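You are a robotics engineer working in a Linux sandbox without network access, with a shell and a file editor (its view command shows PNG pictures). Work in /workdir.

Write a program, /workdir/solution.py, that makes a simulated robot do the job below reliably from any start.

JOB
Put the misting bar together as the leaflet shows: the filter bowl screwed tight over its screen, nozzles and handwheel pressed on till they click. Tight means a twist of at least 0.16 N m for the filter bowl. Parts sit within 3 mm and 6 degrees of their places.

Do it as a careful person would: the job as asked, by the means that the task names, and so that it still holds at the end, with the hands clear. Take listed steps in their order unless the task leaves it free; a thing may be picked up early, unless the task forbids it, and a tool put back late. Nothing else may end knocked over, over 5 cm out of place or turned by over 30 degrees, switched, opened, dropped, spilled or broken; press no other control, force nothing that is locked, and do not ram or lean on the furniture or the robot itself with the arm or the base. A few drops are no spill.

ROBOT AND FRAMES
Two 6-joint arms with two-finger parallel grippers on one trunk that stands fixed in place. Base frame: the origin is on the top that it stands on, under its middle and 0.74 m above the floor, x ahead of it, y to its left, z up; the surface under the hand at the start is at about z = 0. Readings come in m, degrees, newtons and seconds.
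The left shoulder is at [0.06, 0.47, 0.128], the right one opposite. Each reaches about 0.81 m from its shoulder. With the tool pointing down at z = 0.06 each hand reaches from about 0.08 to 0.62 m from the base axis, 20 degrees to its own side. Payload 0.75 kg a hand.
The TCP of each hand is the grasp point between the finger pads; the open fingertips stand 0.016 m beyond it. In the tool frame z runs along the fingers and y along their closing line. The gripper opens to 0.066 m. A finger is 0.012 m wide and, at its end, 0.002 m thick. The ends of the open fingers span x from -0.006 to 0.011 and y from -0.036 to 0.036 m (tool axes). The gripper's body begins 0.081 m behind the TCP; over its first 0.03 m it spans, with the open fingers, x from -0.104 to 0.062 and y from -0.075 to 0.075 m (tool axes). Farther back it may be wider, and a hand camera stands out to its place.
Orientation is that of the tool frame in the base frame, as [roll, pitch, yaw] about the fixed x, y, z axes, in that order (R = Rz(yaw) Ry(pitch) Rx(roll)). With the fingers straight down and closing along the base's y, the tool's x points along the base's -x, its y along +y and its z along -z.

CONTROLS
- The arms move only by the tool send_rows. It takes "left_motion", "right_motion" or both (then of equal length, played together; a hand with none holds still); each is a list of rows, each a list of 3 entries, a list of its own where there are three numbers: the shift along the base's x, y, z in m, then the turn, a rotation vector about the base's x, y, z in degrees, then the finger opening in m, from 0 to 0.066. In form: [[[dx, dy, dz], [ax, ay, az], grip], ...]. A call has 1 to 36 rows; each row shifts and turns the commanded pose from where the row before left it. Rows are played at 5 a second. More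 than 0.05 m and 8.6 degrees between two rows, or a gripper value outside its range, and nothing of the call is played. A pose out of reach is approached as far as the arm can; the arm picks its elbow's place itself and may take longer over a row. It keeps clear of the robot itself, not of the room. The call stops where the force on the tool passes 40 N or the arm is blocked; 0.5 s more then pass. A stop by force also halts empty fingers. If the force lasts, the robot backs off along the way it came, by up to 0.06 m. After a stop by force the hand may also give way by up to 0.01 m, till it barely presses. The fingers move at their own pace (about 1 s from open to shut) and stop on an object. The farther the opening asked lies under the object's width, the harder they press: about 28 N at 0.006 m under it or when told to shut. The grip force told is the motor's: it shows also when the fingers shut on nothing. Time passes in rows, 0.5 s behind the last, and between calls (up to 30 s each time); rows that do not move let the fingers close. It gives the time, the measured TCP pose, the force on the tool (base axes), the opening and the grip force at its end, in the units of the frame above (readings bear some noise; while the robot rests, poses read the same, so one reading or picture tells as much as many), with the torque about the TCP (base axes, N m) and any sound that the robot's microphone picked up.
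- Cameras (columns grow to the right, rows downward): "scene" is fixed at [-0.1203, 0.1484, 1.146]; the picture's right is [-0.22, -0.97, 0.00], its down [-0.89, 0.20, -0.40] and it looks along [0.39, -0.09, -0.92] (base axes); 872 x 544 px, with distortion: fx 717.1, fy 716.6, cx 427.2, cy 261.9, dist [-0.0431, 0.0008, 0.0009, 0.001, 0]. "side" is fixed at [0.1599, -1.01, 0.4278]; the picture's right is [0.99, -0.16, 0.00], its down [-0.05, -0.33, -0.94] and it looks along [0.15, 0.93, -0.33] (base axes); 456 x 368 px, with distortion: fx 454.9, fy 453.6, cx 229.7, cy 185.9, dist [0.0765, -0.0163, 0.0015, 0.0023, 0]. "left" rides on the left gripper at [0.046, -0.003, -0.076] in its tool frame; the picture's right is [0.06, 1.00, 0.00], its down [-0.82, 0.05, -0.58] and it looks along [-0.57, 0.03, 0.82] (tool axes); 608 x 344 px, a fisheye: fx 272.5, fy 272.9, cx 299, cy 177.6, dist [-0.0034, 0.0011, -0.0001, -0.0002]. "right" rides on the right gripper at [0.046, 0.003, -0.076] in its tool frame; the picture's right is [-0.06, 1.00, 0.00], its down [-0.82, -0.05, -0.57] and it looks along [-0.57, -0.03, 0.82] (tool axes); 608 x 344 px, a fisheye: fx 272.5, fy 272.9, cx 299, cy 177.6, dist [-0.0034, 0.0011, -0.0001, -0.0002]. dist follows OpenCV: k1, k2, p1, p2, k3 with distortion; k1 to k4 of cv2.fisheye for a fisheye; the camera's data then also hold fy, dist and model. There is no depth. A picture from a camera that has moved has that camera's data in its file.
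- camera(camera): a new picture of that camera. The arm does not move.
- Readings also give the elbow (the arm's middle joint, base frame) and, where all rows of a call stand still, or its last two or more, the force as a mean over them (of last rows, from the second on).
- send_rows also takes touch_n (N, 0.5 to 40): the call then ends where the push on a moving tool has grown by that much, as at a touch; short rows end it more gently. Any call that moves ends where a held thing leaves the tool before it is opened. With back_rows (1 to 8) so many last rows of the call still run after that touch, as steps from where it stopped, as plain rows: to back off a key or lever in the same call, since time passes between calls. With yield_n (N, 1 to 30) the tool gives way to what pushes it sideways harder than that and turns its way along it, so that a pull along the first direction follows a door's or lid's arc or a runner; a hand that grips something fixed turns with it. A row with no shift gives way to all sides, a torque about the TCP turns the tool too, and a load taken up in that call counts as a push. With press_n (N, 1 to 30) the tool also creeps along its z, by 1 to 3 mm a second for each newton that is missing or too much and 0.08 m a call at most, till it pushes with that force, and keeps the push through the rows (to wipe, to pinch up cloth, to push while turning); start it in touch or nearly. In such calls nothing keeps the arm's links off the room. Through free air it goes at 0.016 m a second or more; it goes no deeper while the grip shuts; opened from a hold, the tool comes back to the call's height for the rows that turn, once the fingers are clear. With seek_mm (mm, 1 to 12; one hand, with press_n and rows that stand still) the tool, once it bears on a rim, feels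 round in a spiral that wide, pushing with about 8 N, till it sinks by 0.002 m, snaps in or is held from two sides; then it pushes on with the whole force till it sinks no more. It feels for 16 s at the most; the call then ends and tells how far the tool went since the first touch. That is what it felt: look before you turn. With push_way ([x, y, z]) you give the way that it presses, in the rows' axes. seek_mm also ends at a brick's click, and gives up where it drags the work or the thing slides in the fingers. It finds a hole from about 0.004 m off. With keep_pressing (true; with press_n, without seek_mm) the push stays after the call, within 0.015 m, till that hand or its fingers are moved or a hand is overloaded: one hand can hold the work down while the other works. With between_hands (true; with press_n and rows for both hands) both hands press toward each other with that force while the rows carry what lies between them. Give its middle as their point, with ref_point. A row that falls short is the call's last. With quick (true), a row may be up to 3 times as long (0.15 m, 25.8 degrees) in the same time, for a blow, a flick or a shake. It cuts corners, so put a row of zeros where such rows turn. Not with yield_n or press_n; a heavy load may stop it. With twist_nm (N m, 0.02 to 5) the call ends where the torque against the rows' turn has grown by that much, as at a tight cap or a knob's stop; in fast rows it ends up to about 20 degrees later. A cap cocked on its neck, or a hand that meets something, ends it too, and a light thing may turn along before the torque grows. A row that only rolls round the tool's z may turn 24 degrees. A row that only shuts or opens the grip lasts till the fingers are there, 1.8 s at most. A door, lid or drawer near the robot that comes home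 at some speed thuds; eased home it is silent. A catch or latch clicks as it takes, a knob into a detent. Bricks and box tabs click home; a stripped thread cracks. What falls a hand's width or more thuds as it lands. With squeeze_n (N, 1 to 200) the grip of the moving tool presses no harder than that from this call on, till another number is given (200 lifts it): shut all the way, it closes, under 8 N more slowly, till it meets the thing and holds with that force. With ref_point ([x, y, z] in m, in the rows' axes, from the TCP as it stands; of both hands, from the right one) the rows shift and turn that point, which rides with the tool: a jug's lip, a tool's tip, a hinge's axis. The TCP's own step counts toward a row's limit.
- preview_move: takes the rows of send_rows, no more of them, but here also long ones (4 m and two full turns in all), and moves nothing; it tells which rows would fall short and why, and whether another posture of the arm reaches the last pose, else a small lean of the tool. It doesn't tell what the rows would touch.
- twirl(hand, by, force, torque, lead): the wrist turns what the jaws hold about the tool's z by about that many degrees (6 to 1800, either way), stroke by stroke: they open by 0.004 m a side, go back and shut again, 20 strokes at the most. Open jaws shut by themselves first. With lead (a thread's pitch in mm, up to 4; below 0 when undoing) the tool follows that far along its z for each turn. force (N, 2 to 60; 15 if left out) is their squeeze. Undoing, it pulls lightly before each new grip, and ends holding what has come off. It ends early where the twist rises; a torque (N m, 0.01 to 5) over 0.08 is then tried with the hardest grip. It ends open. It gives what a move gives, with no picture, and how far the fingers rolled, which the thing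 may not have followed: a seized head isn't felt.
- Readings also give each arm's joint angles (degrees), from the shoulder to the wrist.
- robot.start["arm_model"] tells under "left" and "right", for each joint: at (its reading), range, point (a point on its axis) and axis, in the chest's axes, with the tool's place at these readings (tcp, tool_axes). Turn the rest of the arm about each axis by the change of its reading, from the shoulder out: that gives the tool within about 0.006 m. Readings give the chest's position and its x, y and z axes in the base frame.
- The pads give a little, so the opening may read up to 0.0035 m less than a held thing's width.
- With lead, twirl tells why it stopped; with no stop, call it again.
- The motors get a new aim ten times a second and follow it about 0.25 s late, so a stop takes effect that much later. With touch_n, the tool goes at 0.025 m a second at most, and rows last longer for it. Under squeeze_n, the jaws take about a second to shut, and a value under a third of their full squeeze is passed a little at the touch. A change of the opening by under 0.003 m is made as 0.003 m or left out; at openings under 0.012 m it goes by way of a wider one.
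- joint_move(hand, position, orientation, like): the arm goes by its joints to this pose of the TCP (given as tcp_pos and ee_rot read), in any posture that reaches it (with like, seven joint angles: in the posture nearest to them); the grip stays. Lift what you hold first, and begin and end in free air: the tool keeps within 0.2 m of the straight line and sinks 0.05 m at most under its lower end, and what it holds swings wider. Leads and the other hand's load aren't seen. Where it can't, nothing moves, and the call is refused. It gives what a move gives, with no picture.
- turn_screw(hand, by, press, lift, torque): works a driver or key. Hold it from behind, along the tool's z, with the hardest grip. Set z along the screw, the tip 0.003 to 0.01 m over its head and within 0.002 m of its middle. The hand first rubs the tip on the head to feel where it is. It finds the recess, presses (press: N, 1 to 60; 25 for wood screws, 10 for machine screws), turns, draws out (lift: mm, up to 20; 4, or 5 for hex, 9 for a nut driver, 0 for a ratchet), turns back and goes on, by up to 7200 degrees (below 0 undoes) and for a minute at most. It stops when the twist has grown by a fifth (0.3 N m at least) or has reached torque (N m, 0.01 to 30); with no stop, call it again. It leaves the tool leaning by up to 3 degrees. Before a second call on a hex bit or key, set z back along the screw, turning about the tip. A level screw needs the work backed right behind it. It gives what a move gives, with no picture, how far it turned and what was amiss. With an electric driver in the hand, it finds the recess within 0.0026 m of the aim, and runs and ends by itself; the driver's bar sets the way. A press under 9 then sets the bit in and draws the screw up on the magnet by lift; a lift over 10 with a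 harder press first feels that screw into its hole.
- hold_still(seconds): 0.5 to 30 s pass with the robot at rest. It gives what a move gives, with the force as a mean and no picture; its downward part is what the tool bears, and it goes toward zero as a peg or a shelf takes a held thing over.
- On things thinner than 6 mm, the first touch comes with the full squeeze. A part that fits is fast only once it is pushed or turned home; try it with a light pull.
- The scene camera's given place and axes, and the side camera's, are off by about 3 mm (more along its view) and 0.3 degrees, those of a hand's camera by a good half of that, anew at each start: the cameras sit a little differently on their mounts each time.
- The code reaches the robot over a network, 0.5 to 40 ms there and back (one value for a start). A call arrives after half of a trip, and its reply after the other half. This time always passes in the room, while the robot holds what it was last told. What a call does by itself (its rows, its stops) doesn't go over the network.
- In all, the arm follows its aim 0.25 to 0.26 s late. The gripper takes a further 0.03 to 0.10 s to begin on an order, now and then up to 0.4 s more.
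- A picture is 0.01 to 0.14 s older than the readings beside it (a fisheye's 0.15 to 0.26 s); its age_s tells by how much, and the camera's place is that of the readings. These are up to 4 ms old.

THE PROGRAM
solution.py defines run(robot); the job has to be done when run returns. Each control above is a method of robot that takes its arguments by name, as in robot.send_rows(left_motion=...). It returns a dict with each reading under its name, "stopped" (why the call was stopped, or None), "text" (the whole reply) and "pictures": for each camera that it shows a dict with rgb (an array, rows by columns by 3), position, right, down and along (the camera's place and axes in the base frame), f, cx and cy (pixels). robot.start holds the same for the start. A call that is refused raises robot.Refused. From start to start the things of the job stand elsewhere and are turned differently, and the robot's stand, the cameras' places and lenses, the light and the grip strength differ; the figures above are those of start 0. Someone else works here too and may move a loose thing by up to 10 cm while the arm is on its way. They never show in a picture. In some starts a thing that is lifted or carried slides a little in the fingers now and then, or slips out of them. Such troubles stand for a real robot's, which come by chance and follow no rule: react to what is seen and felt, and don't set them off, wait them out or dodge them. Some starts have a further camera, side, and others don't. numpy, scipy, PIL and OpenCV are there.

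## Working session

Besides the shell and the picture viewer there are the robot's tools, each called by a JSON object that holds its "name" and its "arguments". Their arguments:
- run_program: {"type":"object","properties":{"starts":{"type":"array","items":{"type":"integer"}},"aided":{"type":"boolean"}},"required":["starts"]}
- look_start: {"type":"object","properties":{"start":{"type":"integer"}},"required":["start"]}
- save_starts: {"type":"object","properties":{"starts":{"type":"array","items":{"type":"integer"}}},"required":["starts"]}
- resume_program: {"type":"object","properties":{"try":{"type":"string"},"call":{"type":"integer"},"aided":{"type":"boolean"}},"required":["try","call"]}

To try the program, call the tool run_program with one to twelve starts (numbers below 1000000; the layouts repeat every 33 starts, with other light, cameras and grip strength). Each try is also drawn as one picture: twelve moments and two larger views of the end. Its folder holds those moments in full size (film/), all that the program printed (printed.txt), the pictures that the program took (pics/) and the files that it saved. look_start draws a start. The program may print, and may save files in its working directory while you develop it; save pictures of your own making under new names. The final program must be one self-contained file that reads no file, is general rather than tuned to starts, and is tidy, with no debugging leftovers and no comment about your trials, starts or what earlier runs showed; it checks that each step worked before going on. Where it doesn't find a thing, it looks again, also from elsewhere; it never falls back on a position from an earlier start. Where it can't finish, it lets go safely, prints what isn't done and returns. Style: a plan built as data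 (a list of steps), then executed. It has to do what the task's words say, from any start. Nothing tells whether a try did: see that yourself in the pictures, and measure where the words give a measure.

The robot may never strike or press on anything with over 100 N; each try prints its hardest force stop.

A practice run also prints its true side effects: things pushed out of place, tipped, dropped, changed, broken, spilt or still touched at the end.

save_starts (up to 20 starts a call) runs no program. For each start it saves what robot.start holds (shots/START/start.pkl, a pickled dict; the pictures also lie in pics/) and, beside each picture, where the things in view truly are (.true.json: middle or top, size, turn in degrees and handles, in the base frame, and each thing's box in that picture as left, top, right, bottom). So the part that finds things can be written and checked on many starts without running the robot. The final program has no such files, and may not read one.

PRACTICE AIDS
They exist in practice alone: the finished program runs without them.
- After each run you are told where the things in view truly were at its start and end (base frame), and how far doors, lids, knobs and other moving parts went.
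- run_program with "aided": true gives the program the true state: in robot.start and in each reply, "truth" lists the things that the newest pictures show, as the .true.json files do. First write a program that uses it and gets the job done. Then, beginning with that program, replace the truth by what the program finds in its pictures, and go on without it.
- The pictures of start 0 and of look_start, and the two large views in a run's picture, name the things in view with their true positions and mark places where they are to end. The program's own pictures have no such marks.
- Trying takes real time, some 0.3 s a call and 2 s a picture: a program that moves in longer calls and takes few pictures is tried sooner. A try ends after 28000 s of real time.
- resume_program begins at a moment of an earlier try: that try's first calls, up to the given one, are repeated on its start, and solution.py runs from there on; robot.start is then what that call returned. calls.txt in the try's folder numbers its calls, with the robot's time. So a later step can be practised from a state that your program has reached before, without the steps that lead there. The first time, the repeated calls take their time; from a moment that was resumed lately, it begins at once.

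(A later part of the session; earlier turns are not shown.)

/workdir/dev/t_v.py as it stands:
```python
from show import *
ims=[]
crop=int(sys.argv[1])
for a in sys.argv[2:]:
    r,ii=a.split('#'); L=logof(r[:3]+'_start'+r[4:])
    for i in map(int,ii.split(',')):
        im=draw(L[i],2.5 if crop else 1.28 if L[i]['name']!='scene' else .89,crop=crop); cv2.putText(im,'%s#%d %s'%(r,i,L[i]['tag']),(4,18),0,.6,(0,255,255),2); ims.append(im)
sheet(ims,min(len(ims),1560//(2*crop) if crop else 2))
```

View /workdir/dev/a.png

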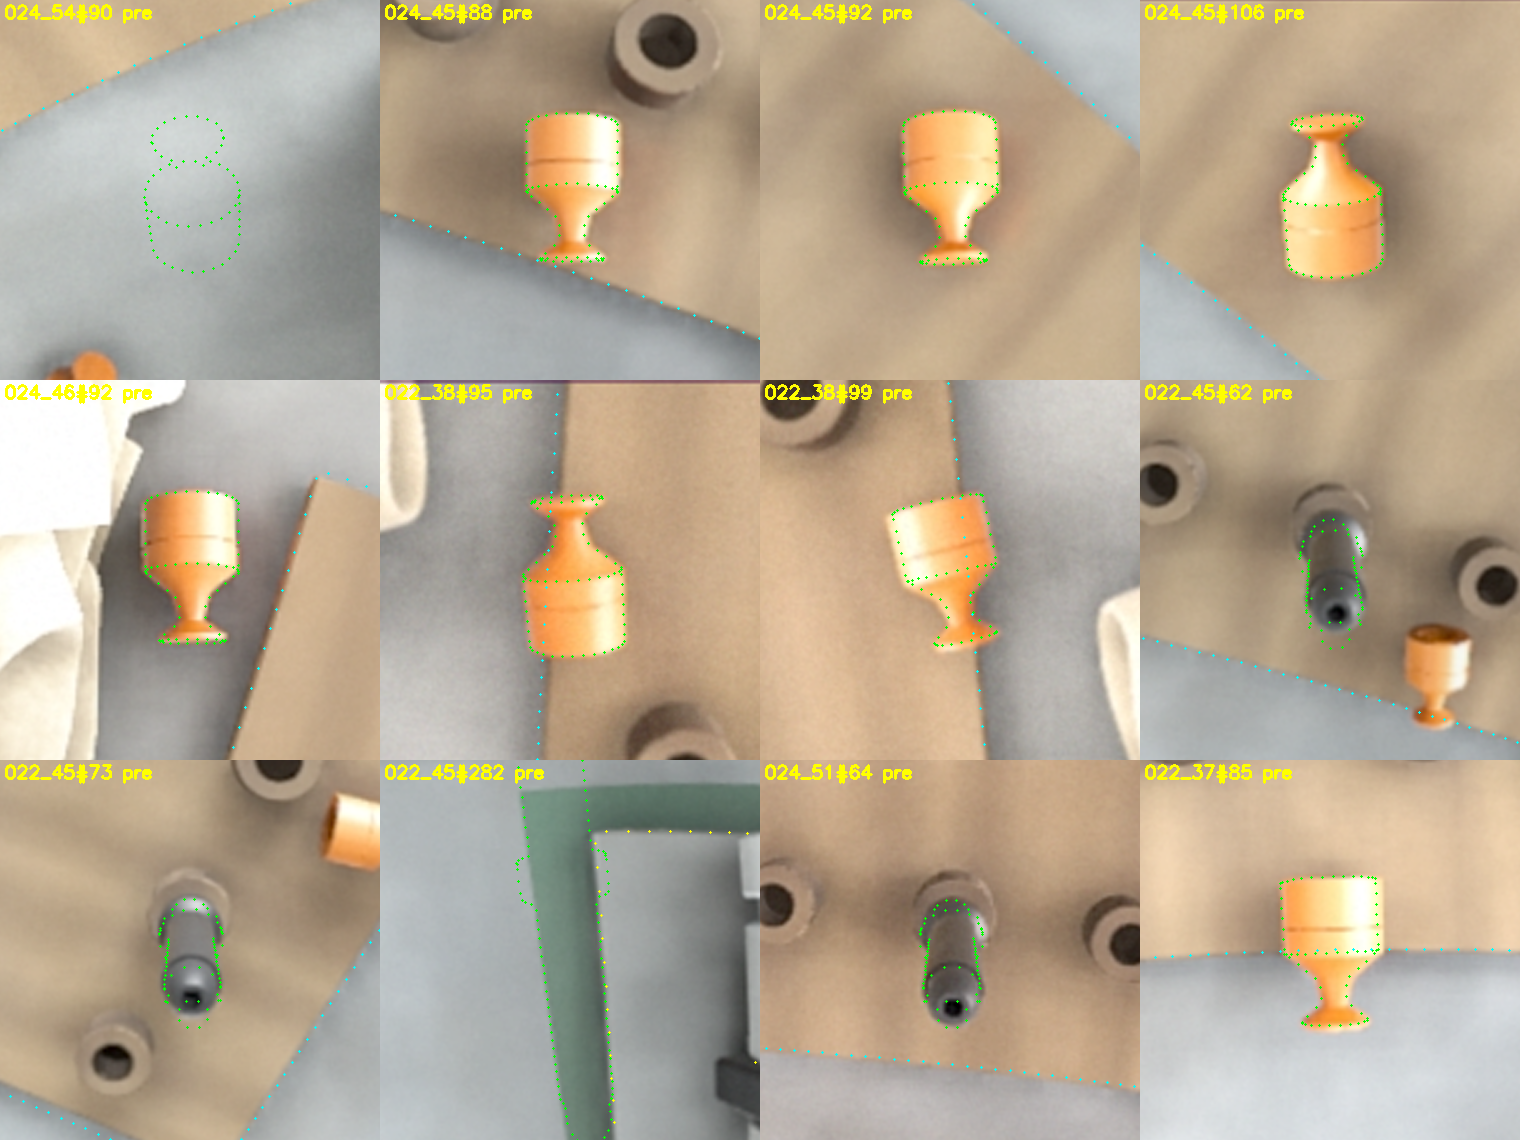

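```bash
cd /workdir/dev && cat track.py
```

```text
from core import *

NONE, WHITE, BLACK, BRASS, GREY, RED, ORANGE, BLUE, CLEAR, WOOD, HOLE, MESH = range(12)
PALETTE = np.array([[150, 146, 140], [235, 235, 235], [62, 62, 62], [230, 185, 50], [170, 170, 170], [230, 55, 50],
                    [240, 130, 50], [65, 125, 230], [160, 170, 185], [175, 143, 112], [120, 120, 120],
                    [150, 140, 130]], float)
VIVID = (BRASS, RED, ORANGE, BLUE)


def features(rgb):
    """Log brightness, red over green and green over blue."""
    total = (rgb[..., 0] + rgb[..., 1] + rgb[..., 2]) / 3 + 10
    return np.stack([np.log(total), (rgb[..., 0] - rgb[..., 1]) / total, (rgb[..., 1] - rgb[..., 2]) / total], -1)


def prepare(view, grey=(1, 1, 1)):
    view.img = view.img / np.float32(grey)
    view.feat = features(cv2.GaussianBlur(view.img, (0, 0), 0.6))
    view.free = np.zeros((view.h, view.w), np.float32)
    view.free[3:-3, 3:-3] = 1
    if view.fisheye:
        v, u = np.mgrid[:view.h, :view.w]
        view.free[np.hypot(u - view.c[0], v - view.c[1]) > 0.485 * view.w] = 0
    view.slopes = {}
    view.level, view.white = np.percentile(view.feat[..., 0], (60, 98))
    return view


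def slopes(view, blur):
    if blur not in view.slopes:
        soft = cv2.GaussianBlur(view.feat, (0, 0), blur) * (blur * 2.5 / 8)
        view.slopes[blur] = [cv2.Sobel(soft, -1, *d) * view.free[..., None] for d in ((1, 0), (0, 1))]
    return view.slopes[blur]


class Outline:
    """The visible edges of some solids at the pose T (in the camera's frame), with the change of colour across each."""

    def __init__(self, view, solids, T, up=UP, others=(), pitch=4.0, step=None):
        R, eye = T[:3, :3], inv(T)[:3, 3]
        step = step or max(1.2 * MM, pitch * np.linalg.norm(eye) / view.f[0])
        P, D = map(np.vstack, zip(*[s.edges(eye, step) for s in solids]))
        index = np.flatnonzero(sample(view.free, view.project(apply(T, P))) > 0.9)
        P, D = P[index], D[index]
        scene = list(solids) + list(others)
        seen = cast(scene, eye, unit(P - eye))[0] > np.linalg.norm(P - eye, axis=1) - MM
        P, D, index = P[seen], D[seen], index[seen]
        uv = view.project(apply(T, P))
        normal = unit(view.project(apply(T, P + D * 1e-4)) - uv)[:, ::-1] * [1, -1]
        sides = np.concatenate([uv - normal, uv + normal])
        _, colour, facing, _ = cast(scene, eye, view.rays(sides) @ R)
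        shade = np.where(colour == NONE, 1, 0.68 + 0.32 * np.maximum(facing @ up, 0))
        before, after = np.split(features(PALETTE[colour] * shade[:, None]), 2)
        colours = colour.reshape(2, -1)
        change = after - before
        vivid = np.isin(colours, VIVID).any(0)
        change[vivid & (colours[0] != colours[1]) & (colours != BLACK).all(0), 0] *= 0.2
        change[vivid & (colours[0] == colours[1])] *= 0.7
        size = np.linalg.norm(change, axis=1)
        keep = size > 0.15
        self.view, self.P, self.normal, self.index = view, P[keep], normal[keep], index[keep]
        self.change, self.size, self.colours = unit(change[keep]), size[keep], colours[:, keep]

    def pixels(self, T):
        """Where the edges lie in the picture, and how that changes with T @ nudge(v)."""
        X = apply(T, self.P)
        uv = self.view.project(X)
        shift = np.stack([self.view.project(X + a * 1e-5) - uv for a in T[:3, :3].T], -1) / 1e-5
        return uv, np.concatenate([np.cross(self.P[:, None], shift), shift], -1)

    def support(self, uv, blur):
        """Mean agreement with the picture for each of many placings uv of the edges."""
        gx, gy = slopes(self.view, blur)
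        a = (self.change * self.normal[:, :1]).astype(np.float32)
        b = (self.change * self.normal[:, 1:]).astype(np.float32)
        step = np.einsum("hnc,nc->hn", sample(gx, uv), a) + np.einsum("hnc,nc->hn", sample(gy, uv), b)
        return np.tanh(step / (0.6 * self.size).astype(np.float32)) @ np.sqrt(self.size) / np.sqrt(self.size).sum()

    def measure(self, uv, reach):
        """How far along its normal each edge truly lies, and how plainly it shows there."""
        s = np.arange(-reach - 2, reach + 2.01, 0.5)
        line = uv[:, None] + s[:, None] * self.normal[:, None]
        side = self.normal[:, None, ::-1] * [1, -1]
        feat = sample(self.view.feat, line - side) + sample(self.view.feat, line + side)
        raw = sample(self.view.img, line - side) + sample(self.view.img, line) + sample(self.view.img, line + side)
        plain = np.tanh(np.einsum("nsc,nc->ns", feat[:, 6:] - feat[:, :-6], self.change) / self.size[:, None])
        sharp = np.linalg.norm(raw[:, 5:-1] + raw[:, 4:-2] - raw[:, 2:-4] - raw[:, 1:-5], axis=2)
        peak = (sharp[:, 1:-1] >= sharp[:, :-2]) & (sharp[:, 1:-1] > sharp[:, 2:])
        plain = plain[:, 1:-1] * peak * (sample(self.view.free, line[:, 4:-4]) > 0.9)
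        best = (plain * np.exp(-0.5 * (s[4:-4] / reach) ** 2)).argmax(1)
        n = np.arange(len(uv))
        a, b, c = (sharp[n, best + k] for k in range(3))
        fine = np.clip(0.25 * (a - c) / np.minimum(a - 2 * b + c, -1e-6), -0.25, 0.25)
        return s[4:-4][best] + fine, np.clip(plain[n, best] * 1.6 - 0.2, 0, 1)


class Fit:
    """A pose fitted to a picture: T, what the picture tells of it (info, pull) and the share of edges that agree."""

    def __init__(self, T, info=np.zeros((6, 6)), pull=np.zeros(6), score=0.0, count=0):
        self.T, self.info, self.pull, self.score, self.count = T, info, pull, score, count


def refine(view, solids, T, prior, cov, reaches=(5, 3, 2, 2), **how):
    stiff = np.linalg.inv(cov)
    for k, reach in enumerate(reaches):
        if k in (0, 2):
            edges = Outline(view, solids, T, **how)
            if len(edges.P) < 12:
                return Fit(T)
        uv, J = edges.pixels(T)
        off, plain = edges.measure(uv, reach)
        A = np.einsum("ni,nij->nj", edges.normal, J)
        trust = plain * np.minimum(edges.size * 2, 1) * min(1, 80 / len(off)) / 0.5 ** 2
        v = np.zeros(6)
        for width in (reach * 0.6, reach * 0.4, reach * 0.3):
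            w = trust / (1 + ((off - A @ v) / width) ** 2) ** 2
            info, pull = A.T @ (A * w[:, None]), A.T @ (w * off)
            v = np.linalg.solve(info + stiff, pull - stiff @ gap(prior, T))
        T = T @ nudge(v)
    agree = plain * np.exp(-0.5 * (off - A @ v) ** 2)
    return Fit(T, info, pull - info @ v, agree @ edges.size / edges.size.sum(), len(off))


def locate(view, solids, prior, cov, tries=3, draws=2500, **how):
    """The best fit of the solids near the prior pose, whose doubt is cov."""
    edges = Outline(view, solids, prior, pitch=6.0, **how)
    if len(edges.P) < 12:
        return Fit(prior)
    uv, J = edges.pixels(prior)
    J = J.reshape(-1, 6) @ np.linalg.cholesky(cov)
    spread = np.sqrt((J ** 2).sum() / len(uv))
    rng = np.random.default_rng(0)
    starts = [np.zeros(6)]
    if spread > 2.5:
        def rate(Z, blur):
            return edges.support(uv + (Z @ J.T).reshape(len(Z), -1, 2), blur) - 0.003 * (Z ** 2).sum(1)

        blurs = [b for b in (6, 3, 1.5) if b < spread * 0.7]
        Z = rng.standard_normal((draws, 6)) * 1.3
        order, starts = np.argsort(-rate(Z, blurs[0])), []
        moved = J.T @ J / len(uv)
        for z in Z[order[:300]]:
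            if len(starts) < tries and all((z - s) @ moved @ (z - s) > (2.5 * blurs[0]) ** 2 for s in starts):
                starts.append(z)
        for blur in np.repeat(blurs, 2):
            wobble = np.linalg.cholesky(np.linalg.inv(moved * 3 / blur ** 2 + np.eye(6) * 2))
            for i, z in enumerate(starts):
                Z = z + rng.standard_normal((150, 6)) @ wobble.T
                starts[i] = Z[np.argsort(-rate(Z, blur))[:6]].mean(0)
    fits = [refine(view, solids, prior @ nudge(np.linalg.cholesky(cov) @ z), prior, cov, **how) for z in starts]
    stiff = np.linalg.inv(cov)
    return max(fits, key=lambda f: f.score - 0.003 * gap(prior, f.T) @ stiff @ gap(prior, f.T))


def doubt_about(centre, angle, shift, axes=np.eye(3)):
    """Covariance of a pose that may be turned (degrees) about a point and shifted (m), along some axes; the point and
    the axes are given in its own frame."""
    G = block_diag(axes, axes)
    G[3:, :3] = np.cross(np.eye(3), centre) @ axes
    return G @ np.diag(np.r_[np.radians(angle) * np.ones(3), shift * np.ones(3)] ** 2) @ G.T
```

```bash
cd /workdir/dev && sed -n '/STEP press nozzle 1 on 0/,$p' ../runs/024_start40/out.txt | grep -v "^ *[0-9]*       nozzle \[\|pipe scene\|stock\| seat \|pipe right\|pipe left" | cut -c1-150 | head -90
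```

```text
 591 STEP press nozzle 1 on 0 (real 694 s)
 600   grasp nozzle [ 531.8 -256.9    9.5] tilt 90 head 33 sc 0.89 right 4.48 slant -110 38.0
 613     pre nozzle [ 531.6 -256.7    9.9] tilt 91 head 32 sc 0.89 0.91 [-0.19  0.25  0.35] #72
 618     at grasp miss [-0.12 -0.84 -0.67] F [-1.87 -0.84  0.17] open 38.0 0.0
 620     shut miss [-0.12  0.49 -0.86] F [-1.9  -1.29  0.41] open 19.0 32.8
 620     ref 0.88 [ 0.01  0.22 -0.08  0.75  0.    0.38] #73
 622   seating right inf
 622   set down nozzle [140.    0.    9.9] tilt 90 head 100 sc 1.00
 634     held 297 0.9 0.91 [ 0.75  0.14 -0.08]  #74
 666   grasp nozzle [139.1   1.   10.5] tilt 89 head 100 sc 0.94 left 1.4 slant -60 38.0
 672     pre nozzle [139.    1.9  11.9] tilt 90 head 100 sc 0.94 0.86 [-0.08  0.94  1.37] #76
 679     at grasp miss [ 1.22 -0.56  0.86] F [-0.7   1.91  0.59] open 37.8 0.1
 680     shut miss [ 1.34 -0.87  0.97] F [-0.21  1.73  0.46] open 0.0 25.3
 684 TROUBLE the fingers did not get round the nozzle as they should
 684 STEP press nozzle 1 on 1 (real 757 s)
 703   grasp nozzle [139.9  82.8  10.7] tilt 89 head 66 sc 0.88 left 2.65 slant -60 34.0
 710     pre nozzle [141.7  85.8  10.7] tilt 88 head 67 sc 0.88 0.89 [ 1.82  2.95 -0.04] #80
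 715     at grasp miss [ 0.96  0.28 -0.26] F [-0.42  1.64  0.68] open 34.1 0.1
 716     shut miss [ 0.44 -0.36  0.36] F [-0.25  1.54  0.6 ] open 18.9 33.0
 716     ref 0.07 [ 0.03  0.83  0.11  0.23 -0.11  0.22] #81
 718   seating left 1.27
 731     held 55 0.8 0.82 [-0.48 -0.27  0.1 ]  #82
 733     lined up miss [ 0.32  0.25 -0.3 ] F [ 0.32 -0.01  0.76] open 18.9 33.0
 735       push 0 h 11.13 side [-0.07  0.14] [1.4 1.1 2.6] open 18.9
 736       push 0 h 11.13 side [-0.07  0.14] [0.8 0.9 3.1] open 18.9
 737       push 7.0 h 9.9 side [ 0.02 -0.29] [-0.6  1.4  6.2] open 18.9
 739       push 14.0 h 8.66 side [ 0.13 -0.27] [-0.6  1.4 11.8] open 18.9
 740     heard: snap
 740       push 21.0 h 3.43 side [ 0.32 -0.53] [ 0.5  0.  17.4] open 18.9
 747 STEP press nozzle 2 on 0 (real 826 s)
 758   grasp nozzle [ 128.2 -258.6   10.3] tilt 91 head -55 sc 0.84 right 1.57 slant -45 38.0
 768     pre nozzle [ 128.  -259.9    9.8] tilt 90 head -56 sc 0.84 0.76 [-0.18 -1.31 -0.45] #87
 773     at grasp miss [-0.2   0.21  0.38] F [ 0.55 -0.36  0.75] open 38.0 0.1
 775     shut miss [-0.81  0.06 -0.36] F [ 0.53 -0.17  0.91] open 18.9 33.0
 775     ref 0.52 [ 0.1  -0.18  0.4  -0.52  0.07 -0.01] #88
 777   seating right 1.01
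 790     held 313 0.74 0.75 [ 0.97  0.59 -0.77]  #89
 792     lined up miss [-0.62 -0.07 -0.97] F [ 0.42 -0.06  0.72] open 18.9 32.9
 793       push 0 h 7.71 side [-1.22 -0.41] [-0.3 -1.   1.9] open 18.9
 794       push 0 h 7.53 side [-1.14  0.38] [0.  0.2 3.9] open 18.9
 795       push 7.0 h 5.88 side [-0.35  1.63] [1.3 0.4 8.2] open 18.9
 797       push 14.0 h 5.71 side [-0.09  1.44] [-0.7 -0.7 10.8] open 18.9
 798       push 21.0 h 3.96 side [0.07 1.7 ] [ 0.9  0.5 18.7] open 18.9
 799     heard: snap
 799       push 26.0 h 0.19 side [-0.21  1.77] [ 1.7  0.4 24.8] open 18.9
 807 STEP press nozzle 3 on 0 (real 902 s)
 815   grasp nozzle [ 504.6 -425.5    9.9] tilt 91 head -130 sc 0.78 right 1.46 slant -60 38.0
 822     pre nozzle [ 504.  -424.9    9.2] tilt 90 head -130 sc 0.78 0.79 [-0.67  0.58 -0.62] #94
 828     at grasp miss [ 0.4  -1.05  0.12] F [-1.94 -0.07  0.52] open 38.0 0.0
 829     shut miss [ 0.79 -0.16 -0.16] F [-1.89 -0.31  0.62] open 19.0 33.5
 829     ref 0.83 [ 0.05  0.82  0.33 -0.25  0.04 -0.34] #95
 831   seating right 1.19
 836     heard: thud, thud
 836 TROUBLE stopped in row 10 (right hand): the held thing left the tool; the commanded pose is now the measured one
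 836 STEP press nozzle 3 on 1 (real 929 s)
 850   grasp nozzle [ 541.7 -337.4   10. ] tilt 88 head -48 sc 0.93 right 1.52 slant -60 38.0
 859     pre nozzle [ 541.4 -337.5    9.8] tilt 90 head -48 sc 0.93 0.83 [-0.3  -0.11 -0.16] #99
 865     at grasp miss [ 0.1  -0.44  0.67] F [ 3.77  0.24 -0.78] open 38.0 0.0
 866     shut miss [-1.04  0.04 -0.31] F [ 4.11  0.39 -0.37] open 18.9 33.2
 866     ref 0.84 [ 0.05  0.92  0.36 -0.06  0.08  0.12] #100
 868   seating right 1.3
 884     held 301 0.78 0.78 [ 0.35  0.2  -0.36]  #101
 886     lined up miss [-0.56 -0.24 -0.41] F [0.13 0.1  1.05] open 18.9 32.6
 887       push 0 h 8.92 side [-0.42  0.13] [-0.6  0.8  1.7] open 18.9
 888       push 0 h 7.86 side [-1.15 -0.02] [1.3 0.  4.7] open 18.9
 890       push 0 h 7.65 side [-1.06  0.18] [0.6 0.1 3.8] open 18.9
 891       push 7.0 h 6.51 side [-0.37  0.23] [ 0.2 -0.9  7.1] open 18.9
 892       push 14.0 h 5.36 side [-0.37  0.47] [-0.7 -1.3 13.1] open 18.9
 894     heard: snap
 894       push 21.0 h 0.46 side [0.21 0.64] [-0.8 -1.5 18.1] open 18.9
 900 STEP press nozzle 4 on 0 (real 1023 s)
 905   grasp nozzle [350.6 -75.1   9.9] tilt 90 head 74 sc 0.86 right 2.04 slant -75 38.0
 917     pre nozzle [350.6 -74.9  10.9] tilt 88 head 74 sc 0.86 0.94 [0.   0.17 1.04] #106
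 922     at grasp miss [-0.32 -0.18 -0.36] F [0.24 0.23 0.82] open 37.8 0.1
 923     shut miss [-0.78 -1.18 -1.93] F [0.33 0.56 0.97] open 19.0 32.8
 923     ref 0.85 [ 0.02 -0.18  0.14  0.14  0.07  0.07] #107
 925   seating right 1.43
 927 TROUBLE stopped in row 8 (right hand): the held thing left the tool; the commanded pose is now the measured one
 927 STEP press nozzle 4 on 1 (real 1046 s)
 945   grasp nozzle [ 340.7 -159.7    9.6] tilt 91 head -96 sc 0.88 right 1.47 slant -60 38.0
 952     pre nozzle [ 340.3 -159.5    9.6] tilt 90 head -96 sc 0.88 0.82 [-0.44  0.19  0.01] #111
 957     at grasp miss [-0.27  0.04 -0.94] F [-1.17 -1.2   0.66] open 38.0 0.2
 959     shut miss [ 0.39  0.52 -0.66] F [-1.25 -1.12  0.64] open 19.0 33.0
 959     ref 0.73 [ 0.06 -0.08  0.38 -0.19  0.03 -0.75] #112
 961   seating right 1.21
 973     held 288 0.77 0.79 [ 0.28  0.3  -0.62]  #113
 975     lined up miss [ 0.14 -0.04  0.08] F [-0.09 -0.16  0.64] open 19.0 33.2
 976       push 0 h 8.76 side [ 0.24 -0.25] [-0.2  0.3  1.4] open 19.0
 977       push 0 h 7.47 side [0.3  0.15] [-1.1 -0.7  2.9] open 19.0
 978       push 0 h 7.03 side [0.25 0.2 ] [0.  0.5 3.6] open 19.0
```

```bash
cd /workdir/dev && sed -n '/STEP press nozzle 3 on 0/,/STEP press nozzle 3 on 1/p' ../runs/024_start56/out.txt | grep -v "^ *[0-9]*       nozzle \[\|pipe scene\|stock\|pipe right\|pipe left" | cut -c1-150 | head -60; grep -B12 -A6 "TROUBLE\|42\.\| 4[0-9]\.[0-9]\]" ../runs/024_start48/out.txt | cut -c1-150 | head -50; grep -n "stop" ../runs/024_start48/calls.txt | head
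```

```text
 700 STEP press nozzle 3 on 0 (real 818 s)
 708   grasp nozzle [ 247.8 -425.4   15.9] tilt 90 head -47 sc 0.63 right 4.3 slant 45 38.0
 714     pre nozzle [ 246.6 -426.    16.4] tilt 90 head -47 sc 0.63 0.66 [-1.22 -0.6   0.47] #86
 719     at grasp miss [ 0.41 -0.7  -0.07] F [ 0.64 -0.46  1.26] open 38.0 0.0
 720     shut miss [ 0.29 -0.18 -0.28] F [ 0.76 -0.61  0.72] open 18.5 25.6
 720     ref 0.07 [ 0.    0.21 -0.03 -0.7  -0.1  -0.37] #87
 723   seating right 1.31
 733     held 85 0.4 0.46 [-1.42  9.01  1.62]  #88
 745     lined up miss [1.43 0.01 4.33] F [-2.33 -3.43 15.53] open 18.7 25.4
 746       push 0 h 18.79 side [2.33 1.6 ] [-3.2 -6.5 20.3] open 18.7
 749     held 85 0.2 0.48 [-15.42   8.31   3.24] SLID #90
 751     held 85 0.5 0.54 [-2.26 -1.24  2.34]  #92
 763     lined up miss [ 0.76 -1.45 -2.48] F [-1.02 -1.66  5.58] open 18.7 26.3
 764       push 0 h 11.84 side [2.15 0.4 ] [-2.2 -3.2 13.4] open 18.7
 767     held 85 0.45 0.53 [-7.1  -1.61  2.44]  #94
 778     lined up miss [ 0.35 -0.23 -0.34] F [0.04 0.09 0.97] open 18.7 25.6
 780       push 0 h 11.63 side [1.01 1.05] [-1.1 -0.7  6.1] open 18.7
 781       push 7.0 h 11.64 side [1.01 1.17] [-0.3  0.4 10.2] open 18.7
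 784   set down nozzle [120. -80.  15.] tilt 0 head 0 sc 1.00
 792     held 85 0.44 0.59 [-8.2  -1.36  1.29]  #96
 805 TROUBLE nozzle 3 does not go onto its seat
 805 STEP press nozzle 3 on 1 (real 1017 s)
 173       push 0 h 8.7 side [-0.48 -0.33] [0.1 0.1 1.7] open 24.9
 174       push 0 h 5.82 side [-0.52 -0.23] [ 0.3 -0.1  2.8] open 24.9
 175       push 0 h 2.81 side [-0.97  0.09] [-0.1  0.4  2. ] open 24.9
 176       push 0 h 0.9 side [-0.89 -0.07] [-1.   0.3  2.4] open 24.9
 177       push 0 h 0.81 side [-0.8  -0.15] [0.5 1.6 8.4] open 24.9
 178       push 2.6 h 0.77 side [-0.73 -0.31] [-0.6  0.7 10.4] open 24.9
 184     pipe left 0.74 484 [ 0.01  0.04  0.04  0.05  0.07 -0.11] #26
 184     seat the filter screen 0.77 [ 0.63 -0.67  0.   -0.38 -0.06  3.25] #27
 188     pipe left 0.77 383 [ 0.06  0.01  0.04 -0.01  0.29  0.13] #28
 188     seat the filter screen 0.82 [-0.    0.17  0.   -0.16 -0.   -0.04] #29
 188 STEP put the bowl over the screen 0 (real 243 s)
 192   stock left #30
 192       r bowl [379.  363.1  40.2] tilt 0 head 45 sc 0.78
 192   grasp r bowl [379.  363.1  40.2] tilt 0 head 45 sc 0.78 left 0.39 slant 0 59.0
 199     pre r bowl [378.3 362.9  41.1] tilt 0 head 162 sc 0.78 0.61 [-0.72 -0.28  0.84] #31
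 204     at grasp miss [0.31 0.62 0.2 ] F [0.55 0.42 1.08] open 58.8 0.0
 205     shut miss [0.34 0.44 0.08] F [ 0.28 -0.03  1.12] open 41.2 18.1
 205     ref 0.7 [-0.04 -0.66  0.   -0.08  0.1   0.25] #32
 207   seating left 0.34
 215     held 577 0.55 0.58 [ 1.61 -0.95  1.04]  #33
 215     pipe left 0.81 168 [ 0.    0.06 -0.   -0.22 -0.11 -0.45] #34
```

```bash
cd /workdir/dev && python3 t_v.py 250 024_56#86,87,88,90,92,94 && cp a.png b.png && python3 t_v.py 250 024_40#76,80,81,82,95,107; grep -n "force\|Force" ../runs/024_start48/calls.txt | head -5; ls ../runs/024_start48; grep -h "stop " ../runs/024_start48/out.txt; awk '/push/ {print}' ../runs/024_start48/out.txt | awk -F'[][]' '{split($4,a," "); if (a[3]>27) print}'
```

```text
calls.txt
film
film.png
log.pkl
out.txt
pics
printed.txt
solution.py
 355      stop stopped in row 3 (left hand): the torque grew by the amount asked; the commanded pose is now the measured one -0.15 129.75
 446       push 33.6 h -6.81 side [-0.56 -0.41] [-1.3  0.1 31.1] open 10.6
 447       push 33.6 h -6.81 side [-0.56 -0.41] [-1.4 -1.7 33.6] open 10.6
 503       push 32.5 h -5.42 side [-0.37  0.4 ] [-0.1 -2.6 30.5] open 10.6
 560       push 29.7 h -6.19 side [-0.3   0.34] [-0.5 -1.9 29.3] open 10.4
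 561       push 29.7 h -6.19 side [-0.3   0.34] [-1.4 -4.3 33. ] open 10.4
 613       push 31.9 h -5.3 side [-0.08  0.22] [-0.2 -0.7 30.4] open 10.4
 614       push 31.9 h -5.3 side [-0.08  0.22] [-0.7 -3.7 32. ] open 10.4
```

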